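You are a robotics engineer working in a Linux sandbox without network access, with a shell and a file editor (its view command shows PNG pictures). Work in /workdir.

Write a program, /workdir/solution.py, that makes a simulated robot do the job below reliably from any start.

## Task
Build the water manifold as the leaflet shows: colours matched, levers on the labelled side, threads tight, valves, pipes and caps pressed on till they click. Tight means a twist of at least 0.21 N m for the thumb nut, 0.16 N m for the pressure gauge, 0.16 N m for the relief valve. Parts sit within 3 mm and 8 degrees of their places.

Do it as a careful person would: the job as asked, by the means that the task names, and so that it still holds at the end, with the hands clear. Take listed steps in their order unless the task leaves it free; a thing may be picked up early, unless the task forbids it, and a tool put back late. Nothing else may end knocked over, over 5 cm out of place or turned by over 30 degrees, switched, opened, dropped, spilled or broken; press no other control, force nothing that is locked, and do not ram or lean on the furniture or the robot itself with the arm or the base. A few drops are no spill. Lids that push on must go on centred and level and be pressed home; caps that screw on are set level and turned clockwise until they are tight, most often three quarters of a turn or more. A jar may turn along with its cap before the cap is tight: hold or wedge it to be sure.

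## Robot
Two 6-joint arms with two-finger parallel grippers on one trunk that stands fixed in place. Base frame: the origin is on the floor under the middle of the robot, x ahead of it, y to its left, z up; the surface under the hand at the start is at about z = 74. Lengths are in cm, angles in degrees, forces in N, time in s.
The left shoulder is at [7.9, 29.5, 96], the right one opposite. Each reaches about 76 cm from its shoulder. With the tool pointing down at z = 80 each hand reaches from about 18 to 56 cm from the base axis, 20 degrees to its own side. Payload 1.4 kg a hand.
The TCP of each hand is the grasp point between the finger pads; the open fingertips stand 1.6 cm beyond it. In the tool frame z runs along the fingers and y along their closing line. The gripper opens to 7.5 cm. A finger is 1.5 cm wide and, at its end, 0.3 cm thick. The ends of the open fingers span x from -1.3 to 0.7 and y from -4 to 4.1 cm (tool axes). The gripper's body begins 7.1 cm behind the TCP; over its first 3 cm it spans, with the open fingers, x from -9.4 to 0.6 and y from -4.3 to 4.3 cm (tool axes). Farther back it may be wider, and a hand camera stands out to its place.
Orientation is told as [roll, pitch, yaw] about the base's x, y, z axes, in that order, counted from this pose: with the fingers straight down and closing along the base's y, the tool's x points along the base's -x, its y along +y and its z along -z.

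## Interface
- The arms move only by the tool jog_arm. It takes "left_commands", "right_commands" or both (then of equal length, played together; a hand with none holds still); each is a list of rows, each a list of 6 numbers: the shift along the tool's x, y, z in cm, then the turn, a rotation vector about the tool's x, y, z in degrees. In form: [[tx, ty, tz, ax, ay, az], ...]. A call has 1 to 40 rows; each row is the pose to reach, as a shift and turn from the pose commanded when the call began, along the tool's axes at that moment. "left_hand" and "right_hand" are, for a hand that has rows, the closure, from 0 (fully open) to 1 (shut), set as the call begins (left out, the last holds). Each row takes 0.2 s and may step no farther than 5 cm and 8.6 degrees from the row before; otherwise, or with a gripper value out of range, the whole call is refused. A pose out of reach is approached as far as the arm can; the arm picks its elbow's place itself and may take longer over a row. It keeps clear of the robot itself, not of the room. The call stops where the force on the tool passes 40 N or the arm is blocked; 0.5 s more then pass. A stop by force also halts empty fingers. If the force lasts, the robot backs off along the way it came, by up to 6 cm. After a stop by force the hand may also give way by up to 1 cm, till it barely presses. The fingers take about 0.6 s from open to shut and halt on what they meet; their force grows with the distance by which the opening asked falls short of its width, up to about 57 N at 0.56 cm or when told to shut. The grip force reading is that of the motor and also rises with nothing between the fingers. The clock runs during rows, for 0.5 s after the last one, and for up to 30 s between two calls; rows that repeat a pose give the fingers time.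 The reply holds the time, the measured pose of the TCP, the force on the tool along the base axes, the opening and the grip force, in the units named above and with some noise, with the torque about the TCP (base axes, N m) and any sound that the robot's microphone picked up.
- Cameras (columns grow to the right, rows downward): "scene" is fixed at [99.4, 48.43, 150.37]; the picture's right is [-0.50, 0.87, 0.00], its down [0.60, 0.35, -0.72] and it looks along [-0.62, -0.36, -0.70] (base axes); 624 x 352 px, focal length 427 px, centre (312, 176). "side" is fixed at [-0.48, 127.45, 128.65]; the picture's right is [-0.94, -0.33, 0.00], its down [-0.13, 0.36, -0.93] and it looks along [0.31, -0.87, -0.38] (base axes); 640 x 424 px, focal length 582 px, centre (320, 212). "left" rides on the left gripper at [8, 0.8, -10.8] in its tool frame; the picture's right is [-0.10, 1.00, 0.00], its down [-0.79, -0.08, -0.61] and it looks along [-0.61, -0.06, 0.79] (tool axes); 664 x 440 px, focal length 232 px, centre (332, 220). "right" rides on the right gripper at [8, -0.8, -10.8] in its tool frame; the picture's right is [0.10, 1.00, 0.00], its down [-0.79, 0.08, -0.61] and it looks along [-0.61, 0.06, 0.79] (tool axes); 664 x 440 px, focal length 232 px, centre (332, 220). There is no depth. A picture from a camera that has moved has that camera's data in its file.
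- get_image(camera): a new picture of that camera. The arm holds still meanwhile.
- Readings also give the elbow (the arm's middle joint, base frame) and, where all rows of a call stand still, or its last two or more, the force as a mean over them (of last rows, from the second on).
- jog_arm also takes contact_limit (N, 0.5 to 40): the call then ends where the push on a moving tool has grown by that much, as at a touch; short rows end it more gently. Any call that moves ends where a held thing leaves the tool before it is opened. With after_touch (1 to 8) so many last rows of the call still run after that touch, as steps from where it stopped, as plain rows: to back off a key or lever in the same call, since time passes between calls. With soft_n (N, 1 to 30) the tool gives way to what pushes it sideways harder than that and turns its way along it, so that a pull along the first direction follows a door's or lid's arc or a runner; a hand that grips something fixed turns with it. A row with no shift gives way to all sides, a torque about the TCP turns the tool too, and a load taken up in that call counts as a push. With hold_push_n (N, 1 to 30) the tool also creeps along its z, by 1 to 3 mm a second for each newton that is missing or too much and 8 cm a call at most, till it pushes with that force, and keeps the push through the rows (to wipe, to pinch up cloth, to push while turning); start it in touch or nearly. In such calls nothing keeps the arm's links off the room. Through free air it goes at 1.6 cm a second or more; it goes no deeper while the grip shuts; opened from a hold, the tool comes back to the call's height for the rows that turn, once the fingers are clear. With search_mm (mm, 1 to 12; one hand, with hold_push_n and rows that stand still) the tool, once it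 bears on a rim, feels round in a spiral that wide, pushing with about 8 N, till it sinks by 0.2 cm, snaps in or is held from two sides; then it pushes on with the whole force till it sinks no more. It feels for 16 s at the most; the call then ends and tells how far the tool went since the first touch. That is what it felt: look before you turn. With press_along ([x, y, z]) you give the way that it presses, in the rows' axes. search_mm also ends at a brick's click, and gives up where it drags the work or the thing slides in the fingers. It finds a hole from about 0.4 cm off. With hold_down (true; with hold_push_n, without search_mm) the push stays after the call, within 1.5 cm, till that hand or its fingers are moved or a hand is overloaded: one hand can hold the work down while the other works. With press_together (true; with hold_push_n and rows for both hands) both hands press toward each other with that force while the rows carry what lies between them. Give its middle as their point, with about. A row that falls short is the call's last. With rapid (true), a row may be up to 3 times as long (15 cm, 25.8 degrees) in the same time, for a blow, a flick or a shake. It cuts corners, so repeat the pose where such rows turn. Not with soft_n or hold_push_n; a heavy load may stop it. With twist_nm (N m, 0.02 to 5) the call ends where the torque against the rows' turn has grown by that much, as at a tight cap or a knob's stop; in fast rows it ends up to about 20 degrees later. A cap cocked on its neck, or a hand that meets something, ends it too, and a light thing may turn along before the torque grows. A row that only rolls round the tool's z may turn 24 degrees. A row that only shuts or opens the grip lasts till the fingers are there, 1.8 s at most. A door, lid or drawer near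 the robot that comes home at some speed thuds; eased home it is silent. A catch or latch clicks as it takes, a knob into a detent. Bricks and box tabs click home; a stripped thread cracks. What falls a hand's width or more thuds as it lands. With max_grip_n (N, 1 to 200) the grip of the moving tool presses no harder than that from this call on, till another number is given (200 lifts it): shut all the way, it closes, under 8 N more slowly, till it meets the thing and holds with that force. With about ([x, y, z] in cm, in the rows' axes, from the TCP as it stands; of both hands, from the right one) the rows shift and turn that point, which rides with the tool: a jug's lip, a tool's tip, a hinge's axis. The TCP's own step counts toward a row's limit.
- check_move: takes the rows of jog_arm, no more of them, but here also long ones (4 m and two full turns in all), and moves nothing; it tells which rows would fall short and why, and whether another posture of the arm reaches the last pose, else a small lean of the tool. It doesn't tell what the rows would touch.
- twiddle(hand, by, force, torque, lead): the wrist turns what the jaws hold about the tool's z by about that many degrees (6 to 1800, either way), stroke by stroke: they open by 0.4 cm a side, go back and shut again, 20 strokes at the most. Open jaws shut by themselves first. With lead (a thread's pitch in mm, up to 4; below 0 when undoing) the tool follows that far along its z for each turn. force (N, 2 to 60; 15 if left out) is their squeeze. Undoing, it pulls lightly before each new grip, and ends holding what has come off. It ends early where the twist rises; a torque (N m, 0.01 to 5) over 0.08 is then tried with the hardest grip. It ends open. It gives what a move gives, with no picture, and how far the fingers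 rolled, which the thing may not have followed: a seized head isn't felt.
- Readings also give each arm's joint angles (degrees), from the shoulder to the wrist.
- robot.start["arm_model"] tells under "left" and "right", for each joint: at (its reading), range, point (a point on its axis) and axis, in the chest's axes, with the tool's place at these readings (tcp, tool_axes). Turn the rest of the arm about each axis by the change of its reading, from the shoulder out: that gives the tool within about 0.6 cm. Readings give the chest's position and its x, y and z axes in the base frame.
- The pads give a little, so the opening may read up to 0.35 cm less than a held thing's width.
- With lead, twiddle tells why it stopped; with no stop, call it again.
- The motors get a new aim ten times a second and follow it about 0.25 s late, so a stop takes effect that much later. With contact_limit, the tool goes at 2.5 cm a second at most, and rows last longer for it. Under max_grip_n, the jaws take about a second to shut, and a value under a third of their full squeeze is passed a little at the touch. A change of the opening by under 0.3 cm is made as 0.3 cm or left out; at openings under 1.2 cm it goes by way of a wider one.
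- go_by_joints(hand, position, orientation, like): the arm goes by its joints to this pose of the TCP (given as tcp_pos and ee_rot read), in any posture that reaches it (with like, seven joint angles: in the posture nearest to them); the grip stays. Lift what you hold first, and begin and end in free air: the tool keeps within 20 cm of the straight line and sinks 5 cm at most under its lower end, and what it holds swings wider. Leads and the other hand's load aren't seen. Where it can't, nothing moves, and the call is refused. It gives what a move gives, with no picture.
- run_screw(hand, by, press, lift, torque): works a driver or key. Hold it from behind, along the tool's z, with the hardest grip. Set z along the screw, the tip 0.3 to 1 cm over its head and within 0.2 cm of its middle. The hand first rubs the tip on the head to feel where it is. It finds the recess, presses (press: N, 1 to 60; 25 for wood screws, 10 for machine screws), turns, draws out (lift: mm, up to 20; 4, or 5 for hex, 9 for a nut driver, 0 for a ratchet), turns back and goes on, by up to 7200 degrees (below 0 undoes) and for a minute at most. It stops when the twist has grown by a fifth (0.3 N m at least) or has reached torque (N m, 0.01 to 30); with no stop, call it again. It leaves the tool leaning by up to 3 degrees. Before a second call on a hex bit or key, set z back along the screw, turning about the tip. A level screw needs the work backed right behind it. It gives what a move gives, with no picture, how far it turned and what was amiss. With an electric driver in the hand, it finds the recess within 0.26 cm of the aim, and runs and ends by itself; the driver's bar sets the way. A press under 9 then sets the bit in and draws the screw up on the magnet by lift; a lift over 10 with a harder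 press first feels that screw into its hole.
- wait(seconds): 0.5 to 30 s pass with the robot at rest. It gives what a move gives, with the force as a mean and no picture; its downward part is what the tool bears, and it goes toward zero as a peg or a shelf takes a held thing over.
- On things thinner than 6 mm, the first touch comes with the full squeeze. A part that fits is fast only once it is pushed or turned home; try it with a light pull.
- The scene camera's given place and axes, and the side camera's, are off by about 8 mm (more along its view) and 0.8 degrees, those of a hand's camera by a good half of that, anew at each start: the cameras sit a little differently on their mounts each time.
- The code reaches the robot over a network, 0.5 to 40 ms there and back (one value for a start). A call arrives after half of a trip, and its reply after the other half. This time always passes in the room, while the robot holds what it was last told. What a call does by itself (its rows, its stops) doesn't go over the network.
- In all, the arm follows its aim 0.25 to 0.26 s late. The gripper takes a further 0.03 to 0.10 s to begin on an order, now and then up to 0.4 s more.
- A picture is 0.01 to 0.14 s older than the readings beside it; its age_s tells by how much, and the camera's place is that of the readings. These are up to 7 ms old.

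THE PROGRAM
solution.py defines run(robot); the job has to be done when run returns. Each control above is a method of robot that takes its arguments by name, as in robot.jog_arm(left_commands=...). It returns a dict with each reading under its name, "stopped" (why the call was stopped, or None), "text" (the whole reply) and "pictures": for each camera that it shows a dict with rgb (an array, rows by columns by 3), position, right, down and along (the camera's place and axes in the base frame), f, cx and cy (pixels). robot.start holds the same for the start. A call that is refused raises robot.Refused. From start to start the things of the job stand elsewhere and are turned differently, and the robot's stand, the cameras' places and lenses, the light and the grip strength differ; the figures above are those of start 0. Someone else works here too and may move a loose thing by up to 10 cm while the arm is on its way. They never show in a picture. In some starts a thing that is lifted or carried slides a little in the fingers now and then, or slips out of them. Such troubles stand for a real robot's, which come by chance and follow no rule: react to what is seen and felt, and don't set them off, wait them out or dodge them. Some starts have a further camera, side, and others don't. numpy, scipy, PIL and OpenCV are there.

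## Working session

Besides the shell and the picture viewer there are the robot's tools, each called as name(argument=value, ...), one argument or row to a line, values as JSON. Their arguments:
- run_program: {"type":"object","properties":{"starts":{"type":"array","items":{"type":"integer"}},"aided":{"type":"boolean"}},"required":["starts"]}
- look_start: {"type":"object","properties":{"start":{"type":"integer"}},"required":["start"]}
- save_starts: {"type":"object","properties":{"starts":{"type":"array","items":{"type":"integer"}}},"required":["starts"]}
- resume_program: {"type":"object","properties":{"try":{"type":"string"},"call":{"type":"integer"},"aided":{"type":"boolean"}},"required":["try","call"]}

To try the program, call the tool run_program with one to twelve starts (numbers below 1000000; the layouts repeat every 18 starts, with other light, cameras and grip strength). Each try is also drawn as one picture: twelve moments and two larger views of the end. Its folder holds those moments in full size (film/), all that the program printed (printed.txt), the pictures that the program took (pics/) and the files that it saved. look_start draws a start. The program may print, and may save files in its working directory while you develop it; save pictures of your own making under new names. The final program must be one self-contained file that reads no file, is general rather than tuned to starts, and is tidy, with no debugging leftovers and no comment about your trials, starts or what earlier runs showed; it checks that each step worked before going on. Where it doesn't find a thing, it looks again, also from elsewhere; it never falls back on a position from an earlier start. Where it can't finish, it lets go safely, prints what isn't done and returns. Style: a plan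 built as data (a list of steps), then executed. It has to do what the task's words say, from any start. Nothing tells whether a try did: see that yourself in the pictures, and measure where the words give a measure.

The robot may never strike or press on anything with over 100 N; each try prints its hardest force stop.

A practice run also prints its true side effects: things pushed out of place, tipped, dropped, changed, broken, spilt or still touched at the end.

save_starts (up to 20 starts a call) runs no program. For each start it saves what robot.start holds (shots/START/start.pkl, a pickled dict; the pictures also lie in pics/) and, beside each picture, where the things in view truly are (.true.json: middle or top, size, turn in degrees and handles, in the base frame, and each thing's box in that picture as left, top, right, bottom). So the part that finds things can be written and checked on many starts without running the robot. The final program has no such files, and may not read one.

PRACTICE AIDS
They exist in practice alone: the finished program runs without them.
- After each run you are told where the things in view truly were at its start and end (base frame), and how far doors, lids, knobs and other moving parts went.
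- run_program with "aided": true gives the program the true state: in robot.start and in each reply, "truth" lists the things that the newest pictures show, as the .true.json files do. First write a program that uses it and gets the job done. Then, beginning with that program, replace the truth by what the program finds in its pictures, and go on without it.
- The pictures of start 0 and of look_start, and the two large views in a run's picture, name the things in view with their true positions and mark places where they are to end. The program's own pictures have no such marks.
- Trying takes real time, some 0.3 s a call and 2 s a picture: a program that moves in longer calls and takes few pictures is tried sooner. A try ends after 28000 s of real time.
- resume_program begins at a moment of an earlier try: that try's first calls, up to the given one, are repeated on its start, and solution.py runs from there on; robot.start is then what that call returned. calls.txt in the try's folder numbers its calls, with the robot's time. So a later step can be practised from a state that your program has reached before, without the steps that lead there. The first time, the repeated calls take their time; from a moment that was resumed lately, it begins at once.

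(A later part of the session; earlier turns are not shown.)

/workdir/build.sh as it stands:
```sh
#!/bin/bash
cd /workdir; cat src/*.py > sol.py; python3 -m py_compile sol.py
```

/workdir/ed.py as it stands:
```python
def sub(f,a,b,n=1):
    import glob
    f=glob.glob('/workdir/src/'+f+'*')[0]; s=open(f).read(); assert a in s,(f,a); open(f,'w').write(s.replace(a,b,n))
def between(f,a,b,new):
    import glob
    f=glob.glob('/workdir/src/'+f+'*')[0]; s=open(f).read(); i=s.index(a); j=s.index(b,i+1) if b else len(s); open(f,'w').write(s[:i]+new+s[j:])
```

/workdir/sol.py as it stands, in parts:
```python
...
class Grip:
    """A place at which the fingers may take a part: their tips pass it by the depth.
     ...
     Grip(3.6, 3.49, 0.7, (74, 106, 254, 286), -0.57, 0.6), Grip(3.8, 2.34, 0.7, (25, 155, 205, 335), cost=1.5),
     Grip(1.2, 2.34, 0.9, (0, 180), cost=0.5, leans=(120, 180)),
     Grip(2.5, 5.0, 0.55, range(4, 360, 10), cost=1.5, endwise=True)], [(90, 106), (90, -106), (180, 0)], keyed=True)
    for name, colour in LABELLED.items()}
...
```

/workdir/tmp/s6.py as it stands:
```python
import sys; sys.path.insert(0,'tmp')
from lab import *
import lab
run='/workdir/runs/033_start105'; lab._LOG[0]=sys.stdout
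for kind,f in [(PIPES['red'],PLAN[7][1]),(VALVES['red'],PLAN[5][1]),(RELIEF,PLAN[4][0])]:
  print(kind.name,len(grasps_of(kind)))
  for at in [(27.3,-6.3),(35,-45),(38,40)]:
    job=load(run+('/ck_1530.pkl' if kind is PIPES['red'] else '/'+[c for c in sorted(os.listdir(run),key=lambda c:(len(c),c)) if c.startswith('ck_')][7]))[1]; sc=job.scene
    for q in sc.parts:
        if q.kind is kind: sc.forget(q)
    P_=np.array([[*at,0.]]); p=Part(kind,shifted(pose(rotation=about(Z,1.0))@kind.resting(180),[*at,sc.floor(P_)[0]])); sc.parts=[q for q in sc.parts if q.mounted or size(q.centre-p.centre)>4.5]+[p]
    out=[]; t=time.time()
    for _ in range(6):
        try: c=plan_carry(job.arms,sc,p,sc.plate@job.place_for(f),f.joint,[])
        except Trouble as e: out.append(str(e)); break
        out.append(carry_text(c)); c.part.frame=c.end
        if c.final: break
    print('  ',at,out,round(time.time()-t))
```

```bash
cd /workdir && cat src/70_plan.py
```

```text
# ---------------------------------------------------------------- choosing arms, grasps and stops on the way

TIP_CORNERS = np.array([(0.65, 0, FINGERTIP), (-0.72, 0, FINGERTIP)])
LOWEST = hand_balls(4.0)[ConvexHull(hand_balls(4.0)[:, :3]).vertices]
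SKEW, STEEP_SKEW = 0.2, 0.45


@dataclass(eq=False)
class Grasp:
    """A pose of the tool in a part's axes, with the opening on the part and the one that clears it."""
    frame: np.ndarray
    width: float
    span: float
    cost: float


@functools.cache
def grasps_of(kind):
    """The grasps in which nothing but the finger pads touches the part."""
    found, skin = [], np.vstack([solid.skin(0.25) for solid in kind.solids])
    skin = skin if kind.keyed else np.vstack([skin, apply(SPINS[2], skin)])
    for grip in kind.grips:
        leans = [0] if grip.endwise else [lean for lean in range(-175, 181, 5)
                                          if grip.leans[0] <= abs(lean) <= grip.leans[1]]
        for spin, lean, roll in itertools.product(grip.turns, leans, (90, -90) if grip.endwise else [0]):
            frame = tool_pose((0, 0, grip.height), spin * DEG, lean * DEG, roll * DEG)
            sideways = frame[:3, 1] * np.sign(frame[0, 1]) * grip.offset
            frame = shifted(frame, sideways - frame[:3, 2] * (FINGERTIP - grip.depth) - frame[:3, 0] * PAD_MIDDLE)
            if abs(lean) > 40:
                inward = unit(frame[:3, 2] * [1, 1, 0])
                frame = shifted(frame, -inward * max((apply(frame, TIP_CORNERS) @ inward).max() - grip.depth - 0.1, 0))
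            points = apply(inverse(frame), skin)
            points[:, 1] = abs(points[:, 1])
            beyond = points[points[:, 1] > grip.width / 2 + grip.bulge] - Y * grip.width / 2
            if all((solid.distance(beyond + shift * X) > 0).all() for solid in FINGER_ROOM for shift in (-0.2, 0.2)):
                found.append(Grasp(frame, grip.width, grip.width if kind is BAR else 2 * points[:, 1].max(), grip.cost))
    return found


def stances(kind, frame):
    """All poses in which a part looks the same as in this one."""
    return frame[..., None, :, :] @ (SPINS[:1] if kind.keyed else SPINS)


def reach_costs(arm, tools, rises, skew=SKEW):
    """About what it costs the arm to stand at these heights over each pose; infinite where it cannot.

    The skew is how steep the fingers' closing line may be.
    """
    costs = np.full(tools.shape[:-2], np.inf, np.float32)
    likely = (abs(tools[..., 2, 1]) < skew) & (tools[..., 2, 2] < 0.2)
    lowest = (tools[likely][:, 2, :3] @ LOWEST[:, :3].T - LOWEST[:, 3]).min(-1) + tools[likely][:, 2, 3]
    likely[likely] = lowest > TABLE + 0.1
    if likely.any():
        tools = tools[likely]
        usual = arm.solve(arm.calibration.foot @ tool_pose((42, 12 * arm.sign, 79), pitch=-15 * DEG))
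        links = inverse(arm.calibration.arm_error(usual)) @ tools @ inverse(arm.link_to_tool)
        joints = np.array([arm.chain.backward(shifted(links, rise * Z)) for rise in rises])
        margin = arm.chain.margin(joints).min(0)
        costs[likely] = np.where(margin > 3.5 * DEG, 2 * np.exp(-margin / (5 * DEG))
                                 + leaning(tools) ** 2 + 6 * abs(tools[:, 2, 1])
                                 + 0.08 * np.nan_to_num(joints[0, :, 5]) ** 2, np.inf)
    return costs


def room(arm, tool, width, obstacles, rise):
    """The hand's least gap on its way up from a pose; below zero if it touches there or cannot reach."""
    up = arm.scene.way_up(tool)
    joints = arm.solve(shifted(tool, [0 * up, rise / 2 * up, rise * up]))
    if arm.chain.margin(joints).min() < 3 * DEG:
        return -1.0
    spheres = arm.balls_at(joints[0], width)
    if obstacles.gap(spheres, 0.1) < 0.08 or arm.own_gap(joints, width) < 0.1:
        return -1.0
    return obstacles.gap(np.vstack([spheres + [*height * up, 0] for height in np.arange(0.7, rise + 0.7, 0.8)]), 1.0)


@dataclass
class Carry:
    """One carry of a part, or a mere shove with open fingers. The poses are the part's, turned as the grasp needs it."""
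    part: Part
    arm: Arm
    grasp: Grasp
    start: np.ndarray
    end: np.ndarray
    final: bool = False
    shove: bool = False


class HemmedIn(Trouble):
    """No hand finds room round a loose part."""


def free_spots(arms, scene, part):
    """A few places on the bare table at which a part may be set down: before the plate, and near each arm."""
    spots = apply(scene.plate, np.c_[tuple(combinations(np.arange(-20, 10, 1.5), np.arange(-54, 55, 1.5), [0]))])
    spots[:, 2] = scene.floor(spots)
    spots = spots[spots[:, 2] < TABLE + PLATE_TOP - 0.1]
    obstacles, radius = scene.obstacles(part), part.kind.reach + 1.2
    ring = turned(about(Z, np.arange(16) * math.pi / 8), X * radius)
    around = np.vstack([balls(np.vstack([ring, ring * 0.65, ring * 0.3]) + 0.7 * Z, 0.3), [[0, 0, radius + 2, radius]]])
    wishes = [apply(scene.plate, (x, y, 0)) for x, y in [(-11, 0), (-11, 9), (-11, -9), (-16, 0)]]
    wishes += [apply(arm.calibration.foot, (x, y * arm.sign, TABLE)) for arm in arms for x, y in [(30, 8), (38, 30)]]
    chosen = []
    for wish in wishes:
        for spot in spots[np.argsort(np.linalg.norm(spots - wish, axis=1))[:150]]:
            if all(size(spot - other) > 3.5 for other in chosen) and obstacles.gap(around + [*spot, 0], 0.4) > 0.3:
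                chosen.append(spot)
                break
    return chosen


def free_stops(arms, scene, part):
    """Poses in which a part may be set down on its way.

    The table leaves the hand too little room for a quarter turn, so a squat part may be left to tip the last bit itself.
    """
    kind, obstacles = part.kind, scene.obstacles(part)
    if kind is BAR:
        frames = [scene.plate @ pose(-back * X) for back in (7.5, 10, 13, 16)]
        return [frame for frame in frames if obstacles.gap(placed(frame, balls(kind.skin + 0.5 * Z, 0))) > 0.4]
    rests = [rest for rest in kind.rests if rest[2, 2] > -0.5]
    rests += [kind.resting(tilt) for tilt in (10, 100) if kind.squat and part.frame[2, 2] < 0.5]
    frames = [pose(rotation=about(Z, yaw * DEG)) @ rest for rest in rests
              for yaw in (range(0, 360, 20) if kind.keyed or abs(rest[2, 2]) < 0.99 else [0])]
    return [shifted(frame, spot) for spot in free_spots(arms, scene, part) for frame in frames]


def unsteady(kind, frames):
    """Whether a part that is let go in these poses may tip or roll."""
    return kind.squat & (abs(frames[..., 2, 2]) < 0.99) | (kind in PIPES.values()) & (frames[..., 2, 2] > 0.9)


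def plan_stop(arms, scene, arm):
    """Where the arm can set down the part that it holds, as it holds it."""
    part, obstacles = arm.held, scene.obstacles(arm.held)
    poses = stances(part.kind, np.array(free_stops(arms, scene, part))).reshape(-1, 4, 4)
    tools = poses @ inverse(arm.hold)
    costs = reach_costs(arm, tools, [0, 5]) + 2.0 * unsteady(part.kind, poses)
    for k in np.argsort(costs)[:min(np.isfinite(costs).sum(), 200)]:
        if room(arm, tools[k], min(arm.width + 1, OPEN), obstacles, 5.0) > 0.2:
            return poses[k]
    raise Trouble(f"the {arm.side} arm finds no place to set the {part.kind.name} down")


def skew_for(part):
    return STEEP_SKEW if part.kind.propped(part.frame) else SKEW


def first_grasps(arms, part, skew=STEEP_SKEW):
    """The ways in which an arm reaches a part where it lies, cheapest first, as the arm, the grasp and the part's pose."""
    grasps, starts = grasps_of(part.kind), stances(part.kind, part.frame)
    tools = starts @ np.array([grasp.frame for grasp in grasps])[:, None]
    costs = np.array([reach_costs(arm, tools, [0, 5], skew) for arm in arms]) + [[grasp.cost] for grasp in grasps]
    order = np.transpose(np.unravel_index(np.argsort(costs, None)[:np.isfinite(costs).sum()], costs.shape))
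    return [(arms[side], grasps[grasp], starts[stance]) for side, grasp, stance in order[:1500]]


def grasp_room(arm, grasp, frame, obstacles):
    return room(arm, frame @ grasp.frame, min(grasp.span + 0.8, OPEN), obstacles, 5.0)


def plan_aside(arms, scene, part, away_from):
    """How to move a part to the open table just as it lies, well away from a point; None if that cannot be done."""
    obstacles = scene.obstacles(part)
    spots = [spot for spot in free_spots(arms, scene, part) if size(spot - away_from) > 9]
    roomy = (option for option in first_grasps(arms, part) if spots and grasp_room(*option, obstacles) > 0.1)
    for arm, grasp, start in itertools.islice(roomy, 20):
        level = shifted(start, -np.r_[part.centre[:2], apply(start, part.kind.corners)[:, 2].min()])
        ends = np.vstack([shifted(SPINS @ level, spot) for spot in spots])
        costs = reach_costs(arm, ends @ grasp.frame, [0, 5], STEEP_SKEW)
        for end in ends[np.argsort(costs)[:min(np.isfinite(costs).sum(), 30)]]:
            if grasp_room(arm, grasp, end, obstacles) > 0.2:
                return Carry(part, arm, grasp, start, end)
    return None


def plan_clearing(arms, scene, part):
    """How to take away a loose neighbour that is in the hand's way to a part; None if that would not help."""
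    loose = [other for other in scene.parts if not other.mounted and other is not part]
    fixed, near = scene.obstacles(part, *loose), [other for other in loose if size(other.centre - part.centre) < 14]
    roomy = (option for option in first_grasps(arms, part, skew_for(part)) if grasp_room(*option, fixed) > 0.1)
    hindrances = [[other for other in near if grasp_room(*option, Obstacles([other.body], 0.0)) < 0.5]
                  for option in itertools.islice(roomy, 30)]
    if not all(hindrances):
        return None
    carries = (plan_aside(arms, scene, other, part.centre) for other in dict.fromkeys(sum(sorted(hindrances, key=len), [])))
    return next(filter(None, carries), None)


def plan_shove(arms, scene, part):
    """How to push a part that is hemmed in out into the open, with the fingertips over the trays' rim."""
    obstacles = scene.obstacles(part)
    core = balls(apply(part.frame, Z * np.linspace(0.5, part.kind.height - 0.5, 6)[:, None]), 0.4)
    for (arm, grasp, start), far in itertools.product(first_grasps(arms, part), (3.5, -3.5)):
        tool, width = start @ grasp.frame, min(grasp.span + 0.8, OPEN)
        push = far * unit(tool[:3, 1] * [1, 1, 0])
        raised = shifted(tool, Z * max(TABLE + TRAY_RIM + 0.25 - apply(tool, TIP_CORNERS)[:, 2].min(), 0))
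        if (all(obstacles.gap(core + [*share * push, 0]) > 0 for share in (0.2, 0.4, 0.7, 1))
                and all(room(arm, shifted(raised, share * push), width, obstacles, 4.0) > 0.1 for share in (0, 0.5, 1))):
            return Carry(part, arm, Grasp(inverse(start) @ raised, grasp.width, grasp.span, 0.0), start,
                         shifted(start, push), shove=True)
    raise HemmedIn(f"no hand can get at the {part.kind.name}")


def plan_carry(arms, scene, part, goal, joint, shunned):
    """The first carry on the cheapest way that brings a part to its goal, by way of stops on the table if need be.

    At the goal the hand needs the room and the strength that the joint asks. The shunned poses of the tool, each with
    its arm and with 0 for the start or 1 for the goal, are those that have failed; poses like them cost more.
    """
    kind, obstacles, rise, stroke = part.kind, scene.obstacles(part), joint.rise + 1.5, joint.spins
    grasps = grasps_of(kind)
    frames, extra = np.array([grasp.frame for grasp in grasps]), np.float32([grasp.cost for grasp in grasps])

    def priced(poses, rises, skew=SKEW):
        tools = stances(kind, np.array(poses))[:, None] @ frames[:, None]
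        return np.stack([reach_costs(arm, tools, rises, skew) + extra[:, None] / 2 for arm in arms], 1)

    if not part.mounted and sum(node == 0 for _, node, _ in shunned) > 1 and (carry := plan_clearing(arms, scene, part)):
        return carry
    poses = [part.frame, goal]
    costs = np.vstack([priced([part.frame], [0, 5], skew_for(part)), priced([goal], [0, 3 if part.mounted else rise])])
    costs[1] = np.mean([np.roll(costs[1], -k, -1) for k in range(stroke + 1)], 0) * 2
    costs[1] += [np.nan_to_num(joint.strain(arm, stances(kind, goal) @ frames[:, None], goal[:3, 3])) for arm in arms]
    for arm, node, tool in shunned:
        alike = np.einsum("...ij,ij", (stances(kind, poses[node]) @ frames[:, None])[..., :3, :3], tool[:3, :3]) > 2.8
        costs[node] += 0.8 * alike * (node == 0)
        costs[node, arms.index(arm)] += 0.8 * alike
    checked = set()

    def holds(node, side, grasp):
        """Puts the hand's room into a grasp's cost at a place. Gives whether the cost stays as it was."""
        entry = (node, side, grasp, costs[node, side, grasp].argmin())
        if entry in checked:
            return True
        checked.add(entry)
        tools = stances(kind, poses[node])[(entry[3] + np.arange(stroke + 1 if node == 1 else 1)) % 24] @ frames[grasp]
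        width, gap = min(grasps[grasp].span + (0.5 if node == 1 else 0.8), OPEN), 1.0
        for tool, height in zip(tools, [rise if node == 1 else 5.0] + [0.5] * stroke):
            gap = min(gap, room(arms[side], tool, width, obstacles, height)) if gap > 0 else gap
        costs[entry] += np.inf if gap < 0.08 else (1 - gap) ** 2 + 6 * math.exp(-gap / 0.2) * (gap < 1)
        return gap >= 1

    for hops, limit in [(1, np.inf)] if part.mounted else [(1, 5.0), (5, np.inf)]:
        if hops > 1:
            poses += free_stops(arms, scene, part)
            costs = np.vstack([costs, *[priced([stop], [2.5]) + np.float32(2 * unsteady(kind, stop)) for stop in poses[2:]]])
        least = costs.min(-1).reshape(len(poses), -1)
        for _ in range(4000):
            total, way = cheapest_way(least, hops)
            if not total < limit:
                break
            entries = [(node, *divmod(link, len(grasps))) for a, link, b in way for node in (a, b)]
            if all([holds(*entry) for entry in entries]):
                (_, side, grasp), (node, _, _) = entries[:2]
                start, end = (stances(kind, poses[k])[costs[k, side, grasp].argmin()] for k in (0, node))
                return Carry(part, arms[side], grasps[grasp], start, end, node == 1)
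            for node, side, grasp in entries:
                least[node, side * len(grasps) + grasp] = costs[node, side, grasp].min()
        log_plan(costs, hops, len(checked))
    if not part.mounted and np.isfinite(costs[1]).any():
        return (plan_aside(arms, scene, part, part.centre) or plan_clearing(arms, scene, part)
                or plan_shove(arms, scene, part))
    raise Trouble(f"no arm can bring the {kind.name} to its place")


def cheapest_way(costs, hops):
    """The cheapest chain of (place, grasp, place) from place 0 to place 1, given each grasp's cost at each place."""
    reached, trail, best = np.r_[0.0, np.full(len(costs) - 1, np.inf)], [], (np.inf, [])
    while len(trail) < hops and reached.min() < best[0]:
        taken = reached[:, None] + costs
        put = taken.min(0) + costs
        trail.append((taken.argmin(0), put.argmin(1)))
        reached = put.min(1)
        if reached[1] < best[0]:
            way, node = [], 1
            for sources, links in trail[::-1]:
                way.insert(0, (sources[links[node]], links[node], node))
                node = way[0][0]
            best = (reached[1], way)
        reached[:2] = np.inf
        reached += 3.0
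    return best
```

```bash
cd /workdir && ./py - <<'E'
from ed import *
sub('25','''     Grip(1.2, 2.34, 0.9, (0, 180), cost=0.5, leans=(120, 180)),
''','''     Grip(1.9, 3.49, 0.7, (74, 106, 254, 286), -0.57, 1.0, leans=(120, 180)),
''')
E
./build.sh; sed -i "s/for kind,f in \[(PIPES\['red'\],PLAN\[7\]\[1\]),(VALVES\['red'\],PLAN\[5\]\[1\]),(RELIEF,PLAN\[4\]\[0\])\]/for kind,f in [(VALVES['red'],PLAN[5][1])]/" tmp/s6.py; time ./py tmp/s6.py
```

```text
red lever valve 738
[0]   plan failed: start [31 71] goal [80 67] stops 432 checked 84
[0]   plan failed: start [46  0] goal [80 70] stops 432 checked 34
   (27.3, -6.3) ['l w3.49 -5>-5 stop[38. 31.]', 'l w3.42 -40>-40 stop[35. -1.]', 'r w3.49 45>-45 stop[27. -9.]', 'l w3.49 -45>45 stop[38. 31.]u', 'l w2.34 -20>-20'] 14
   (35, -45) ['r w3.49 -55>35 stop[31. -3.]', 'l w3.49 -45>45 stop[38. 31.]u', 'l w2.34 -20>-20'] 6
   (38, 40) ['l w3.49 -55>35 stop[30. -4.]', 'r w3.49 -45>45 stop[28. -6.]u', 'l w2.34 -20>-20'] 8
real	0m28.499s
user	0m27.950s
sys	0m0.504s
```

```bash
cd /workdir && (time ./py tmp/smoke.py 77 2>&1 | tail -8) ; ./py mk.py; cat solution.py; cat lab.py | head -150
```

```text
lever check at valve 1 689 905
pipe 1 916 1168
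cap 1 1053 1316
last lever check at valve 1: the blue lever valve had to be turned by 9 degrees
last lever check at valve 3: the white lever valve had to be turned by 9 degrees
last lever check at valve 1 1129 1450
27
[35.55 10.9 ] ['r w2.34 50>50', 'r w2.34 -55>-55', 'r w2.34 -55>-55', 'l w2.34 -55>-55']
unused arg strain arm
unused arg strain point
unused arg fasten arm
unused arg fasten fresh
unused arg fasten arm
unused arg fasten fresh
unused arg strain arm
unused arg strain point
undefined set()
2794 lines; long: []
import sys; sys.path.insert(0,"/workdir")
import lab
def run(robot):
    lab.main(robot)
"""dev harness: logging, checkpoints, fake robot for offline planning"""
import sys,os,pickle,time,traceback
sys.path.insert(0,'/workdir')
import sol,rec
from sol import *
np.set_printoptions(precision=2,suppress=True,linewidth=190)
BYNAME={k.name:k for k in STOCK}
_LOG=[None]; ROBOT=[None]
def log(*a):
    if _LOG[0] is None: _LOG[0]=open('dbg.txt','a')
    print(f'[{ROBOT[0].n if ROBOT[0] else 0}]',*a,file=_LOG[0],flush=True)
class P(pickle.Pickler):
    def persistent_id(s,o):
        if isinstance(o,Kind): return ('kind',o.name)
        if isinstance(o,(rec.Rec,Replay)): return ('robot',)
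class U(pickle.Unpickler):
    def persistent_load(s,p): return BYNAME[p[1]] if p[0]=='kind' else ROBOT[0]
def save(obj,name): P(open(name,'wb')).dump(obj)
def load(name):
    r=U(open(name,'rb')).load()
    if isinstance(r,tuple) and hasattr(r[1],'scene'):
        for k,v in r[1].shunned.items(): v[:]=[x for x in v if isinstance(x,tuple)]
        for a in r[1].arms:
            if a.palette and len(a.palette.table)<COLOURS:
                t=a.palette.table; a.palette.table=np.vstack([t,np.maximum(t[BRASS],t[[BLACK,BRIGHT]].max(0)//2)])
    return r
BIG=set()
def pack(*item):
    with open('pack.pkl','ab') as f: pickle.dump(item,f)
class PackP(P):
    def persistent_id(s,o):
        if isinstance(o,np.ndarray) and o.nbytes>2e5:
            import zlib; h=zlib.crc32(o.tobytes())
            if h not in BIG: BIG.add(h); pack('big',h,zlib.compress(pickle.dumps(o),3))
            return ('big',h)
        return P.persistent_id(s,o)
def checkpoint(state,tag=''):
    import io,zlib; b=io.BytesIO(); PackP(b).dump((ROBOT[0].n,state)); pack('ck',ROBOT[0].n,zlib.compress(b.getvalue(),3)); log('checkpoint',tag)
def picture(im):
    import cv2
    if isinstance(ROBOT[0],Replay): cv2.imwrite(f'z_{ROBOT[0].n:04d}.png',im[:,:,::-1])
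    else: pack('z',ROBOT[0].n,cv2.imencode('.jpg',np.ascontiguousarray(im[:,:,::-1]),[cv2.IMWRITE_JPEG_QUALITY,88])[1].tobytes())
def unpack(run):
    import io,zlib,cv2; big={}
    class V(U):
        def persistent_load(s,p): return big[p[1]] if p[0]=='big' else U.persistent_load(s,p)
    with open(run+'/pack.pkl','rb') as f:
        while True:
            try: k,n,b=pickle.load(f)
            except (EOFError,pickle.UnpicklingError): break
            if k=='big': big[n]=pickle.loads(zlib.decompress(b))
            elif k=='ck': save(V(io.BytesIO(zlib.decompress(b))).load(),f'{run}/ck_{n}.pkl')
            else: cv2.imwrite(f'{run}/z_{n:04d}.png',cv2.imdecode(np.frombuffer(b,np.uint8),1))
def begin(robot):
    """wraps the robot; gives the saved state when resumed"""
    ROBOT[0]=rec.Rec(robot)
    if robot.start['time']>0:
        n,state=load(open('/workdir/resume.txt').read().strip()); ROBOT[0].n=n
        return ROBOT[0],state
    return ROBOT[0],None
class Fake:
    """a robot that stands still, for offline planning"""
    def __init__(s,start=0): s.start=pickle.load(open(f'/workdir/shots/{start}/start.pkl','rb'))
    def wait(s,**k): return s.start
    def get_image(s,camera): return s.start
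def tw(a,b):
    d=twist_between(a,b); return np.r_[d[:3]/DEG,d[3:]]
def debug(shot,bodies,p,tag='',half=4.5):
    import show,cv2
    if ROBOT[0] is None: return
    im=np.hstack([show.zoom(shot,[],p,half,300),show.zoom(shot,bodies,p,half,300)])
    cv2.putText(im,tag,(50,14),0,.5,(0,255,255),1); picture(im)
LAST={}; FORCE={}; PLATE0=[None]
def heard(r): return ' '.join(l for l in r['text'].split('\n') if l.startswith('heard'))
def log_force(arm,F,r):
    FORCE[arm.side]=F; LAST[0]=r
    if ROBOT[0]: watch_yaws(r)
    if r.get('time',0)>CAP_S[0]: raise TimeUp()
    if ROBOT[0] and (r.get('stopped') and 'twist' not in r['stopped'] or heard(r) and 'snap' not in heard(r)): log('   !!',arm.side,r.get('stopped'),heard(r),F)
def force(arm): return 'F'+str(FORCE[arm.side].round(0))
def truth(arm,kind=None):
    """true places of things of the held kind that are near the tool, from the plate's middle"""
    kind=kind or (arm.held and arm.held.kind); T=LAST[0].get('truth') or []
    for t in T:
        if 'plate' in t['name']: PLATE0[0]=np.array([*t['centre'][:2],74])
    if not kind or PLATE0[0] is None: return ''
    c=[t for t in T if t['name']==kind.name and size(np.array(t['centre'])-arm.told[:3,3])<12]
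    if not c: return ''
    t=min(c,key=lambda t:size(np.array(t['centre'])-arm.told[:3,3]))
    return 'T(%.1f %.1f %.1f t%d y%d)'%(*(np.array(t['centre'])-PLATE0[0])[:2],t['foot_top_z'][0]-74,t['tilt'],t['yaw'])
def log_plan(costs,hops,n):
    if hops>1: log('  plan failed: start',np.isfinite(costs[0]).sum((1,2)),'goal',np.isfinite(costs[1]).sum((1,2)),'stops',len(costs)-2,'checked',n)
def lean(T): return round(np.degrees(np.arccos(-T[2,2].clip(-1,1)))*np.sign(T[2,0]))
def carry_text(c): return f"{c.arm.side[0]} w{c.grasp.width} {lean(c.start@c.grasp.frame)}>{lean(c.end@c.grasp.frame)}"+(' SHOVE' if c.shove else '')+('' if c.final else f" stop{c.end[:2,3].round()}{'u' if c.end[2,2]>.9 else ''}")
def log_carry(fitting,part,c): log(' carry',part.kind.name,part.centre,round(part.frame[2,2],2),carry_text(c))
T0=time.time()
def rss():
    import resource; return resource.getrusage(resource.RUSAGE_SELF).ru_maxrss//1024
def log_step(job,fitting):
    if ROBOT[0]: checkpoint(job,f'== {fitting.name} sim {LAST[0]["time"] if LAST else 0}')
def log_trouble(fitting,t): log('TROUBLE',fitting and fitting.name,t,'' if isinstance(t,Trouble) else traceback.format_exc())
def log_survey(job,shots):
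    log('survey',len(shots),'missing',[k.name for k in job.scene.missing()],'trays',{k:tw(job.scene.plate,v)[2:5] for k,v in job.scene.trays.items()})
def true_part(part):
    c=[t for t in LAST[0].get('truth') or [] if t['name']==part.kind.name]
    if not c: return ''
    t=min(c,key=lambda t:size(np.array(t['centre'])-part.centre)); return f"TRUE {t['centre']} tilt {t['tilt']}"
DROP=[0]; RNG=np.random.default_rng(os.getpid())
def debug_drop(arm):
    if not DROP[0]: return
    DROP[0]-=1; tool=shifted(arm.tool,[*RNG.uniform(-2,2,2),RNG.uniform(0,2)]); sc=arm.scene
    things=[apply(f,s.centre) for k,f in sc.trays.items() for s in PEGS[k]]+[apply(f,p) for f in sc.trays.values() for p in [(13.8,0,0),(0,12.3,0),(0,-12.3,0),(5,12.3,0),(-5,-12.3,0),(-5,12.3,0),(5,-12.3,0)]]
    things=sorted(things,key=lambda p:size(p-arm.load[:3,3])+RNG.uniform(0,8))
    for p,a in itertools.product(things,RNG.permutation([-45,-30,-15,0,30])):
        t=tool@pose(rotation=about(Y,a*DEG)); c=apply(t@arm.hold,arm.held.kind.middle); low=apply(t@arm.hold,arm.held.kind.corners)[:,2].min()
        t=shifted(t,[*(p-c)[:2]+RNG.uniform(-1,1,2),77.5-low]); j=arm.solve(t)
        if arm.chain.margin(j)>3*DEG and arm.gap_at(j,sc.obstacles(arm.held),arm.width+1.5)>1: arm.travel(t); break
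    log(' DROP',arm.held.kind.name,arm.load[:3,3],'tilt',round(np.degrees(np.arccos(arm.load[2,2].clip(-1,1)))))
    arm.play([arm.command]*2,arm.width+1.5); arm.shift(3*Z); arm.check(arm.play([arm.command]*3,0.0))
def true_yaw(kind):
    T=LAST[0].get('truth') or []; p=[t for t in T if 'plate' in t['name']]; c=[t for t in T if t['name']==kind.name]
    return f"TRUE {(c[0]['yaw']-p[0]['yaw']+180)%360-180:.1f} (plate {p[0]['yaw']})" if p and c else ''
YAWS={}
def watch_yaws(r):
    for t in r.get('truth') or []:
        if 'lever' in t['name'] and 79.7<t['foot_top_z'][0]<80.1:
            if abs(YAWS.get(t['name'],999)-t['yaw'])>2: log('   YAW',t['name'],t['yaw']); YAWS[t['name']]=t['yaw']
def debug_examine(shots,found,part):
    import show,cv2
    if ROBOT[0] is None: return
    im=np.hstack([show.zoom(sh,[f.body for f in found],part.centre,4.5,200) for sh in shots]); picture(np.pad(im,((0,100),(0,0),(0,0))))
def mode():
    m=dict(l.split() for l in open('/workdir/drops.txt') if l.strip()); return m.get(os.getcwd().split('start')[-1],'')
def debug_twist(job,fitting,goal):
    if ROBOT[0] and mode()=='twist' and fitting.name.startswith('valve') and fitting.name not in job.parts:
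        goal[:]=goal@pose(rotation=about(Z,[12,-9,0,20][fitting.port]*DEG))
class TimeUp(BaseException): pass
CAP_S=[3600]
for _n in 'true_yaw debug_examine debug_twist true_part debug_drop log tw debug heard log_force force truth log_plan log_carry log_step log_trouble log_survey'.split(): setattr(sol,_n,globals()[_n])
def replay_shot(run,n,arm):
    """the Shot that arm.look() gave at call n of a recorded run"""
    import dev
    for m,cam,p,last in dev.shots(run):
        if m==n:
            p=dict(p); p['rgb']=dev.rgb(p)
            class R:
                def wait(s,**k): return last
                def get_image(s,camera): return {'pictures':{camera:p}}
            arm.robot=R(); arm.joints=None; sh=arm.look(); return sh,p.get('truth')
def main(robot,steps=None,only=None):
real	2m21.734s
user	2m21.615s
sys	0m0.256s
```

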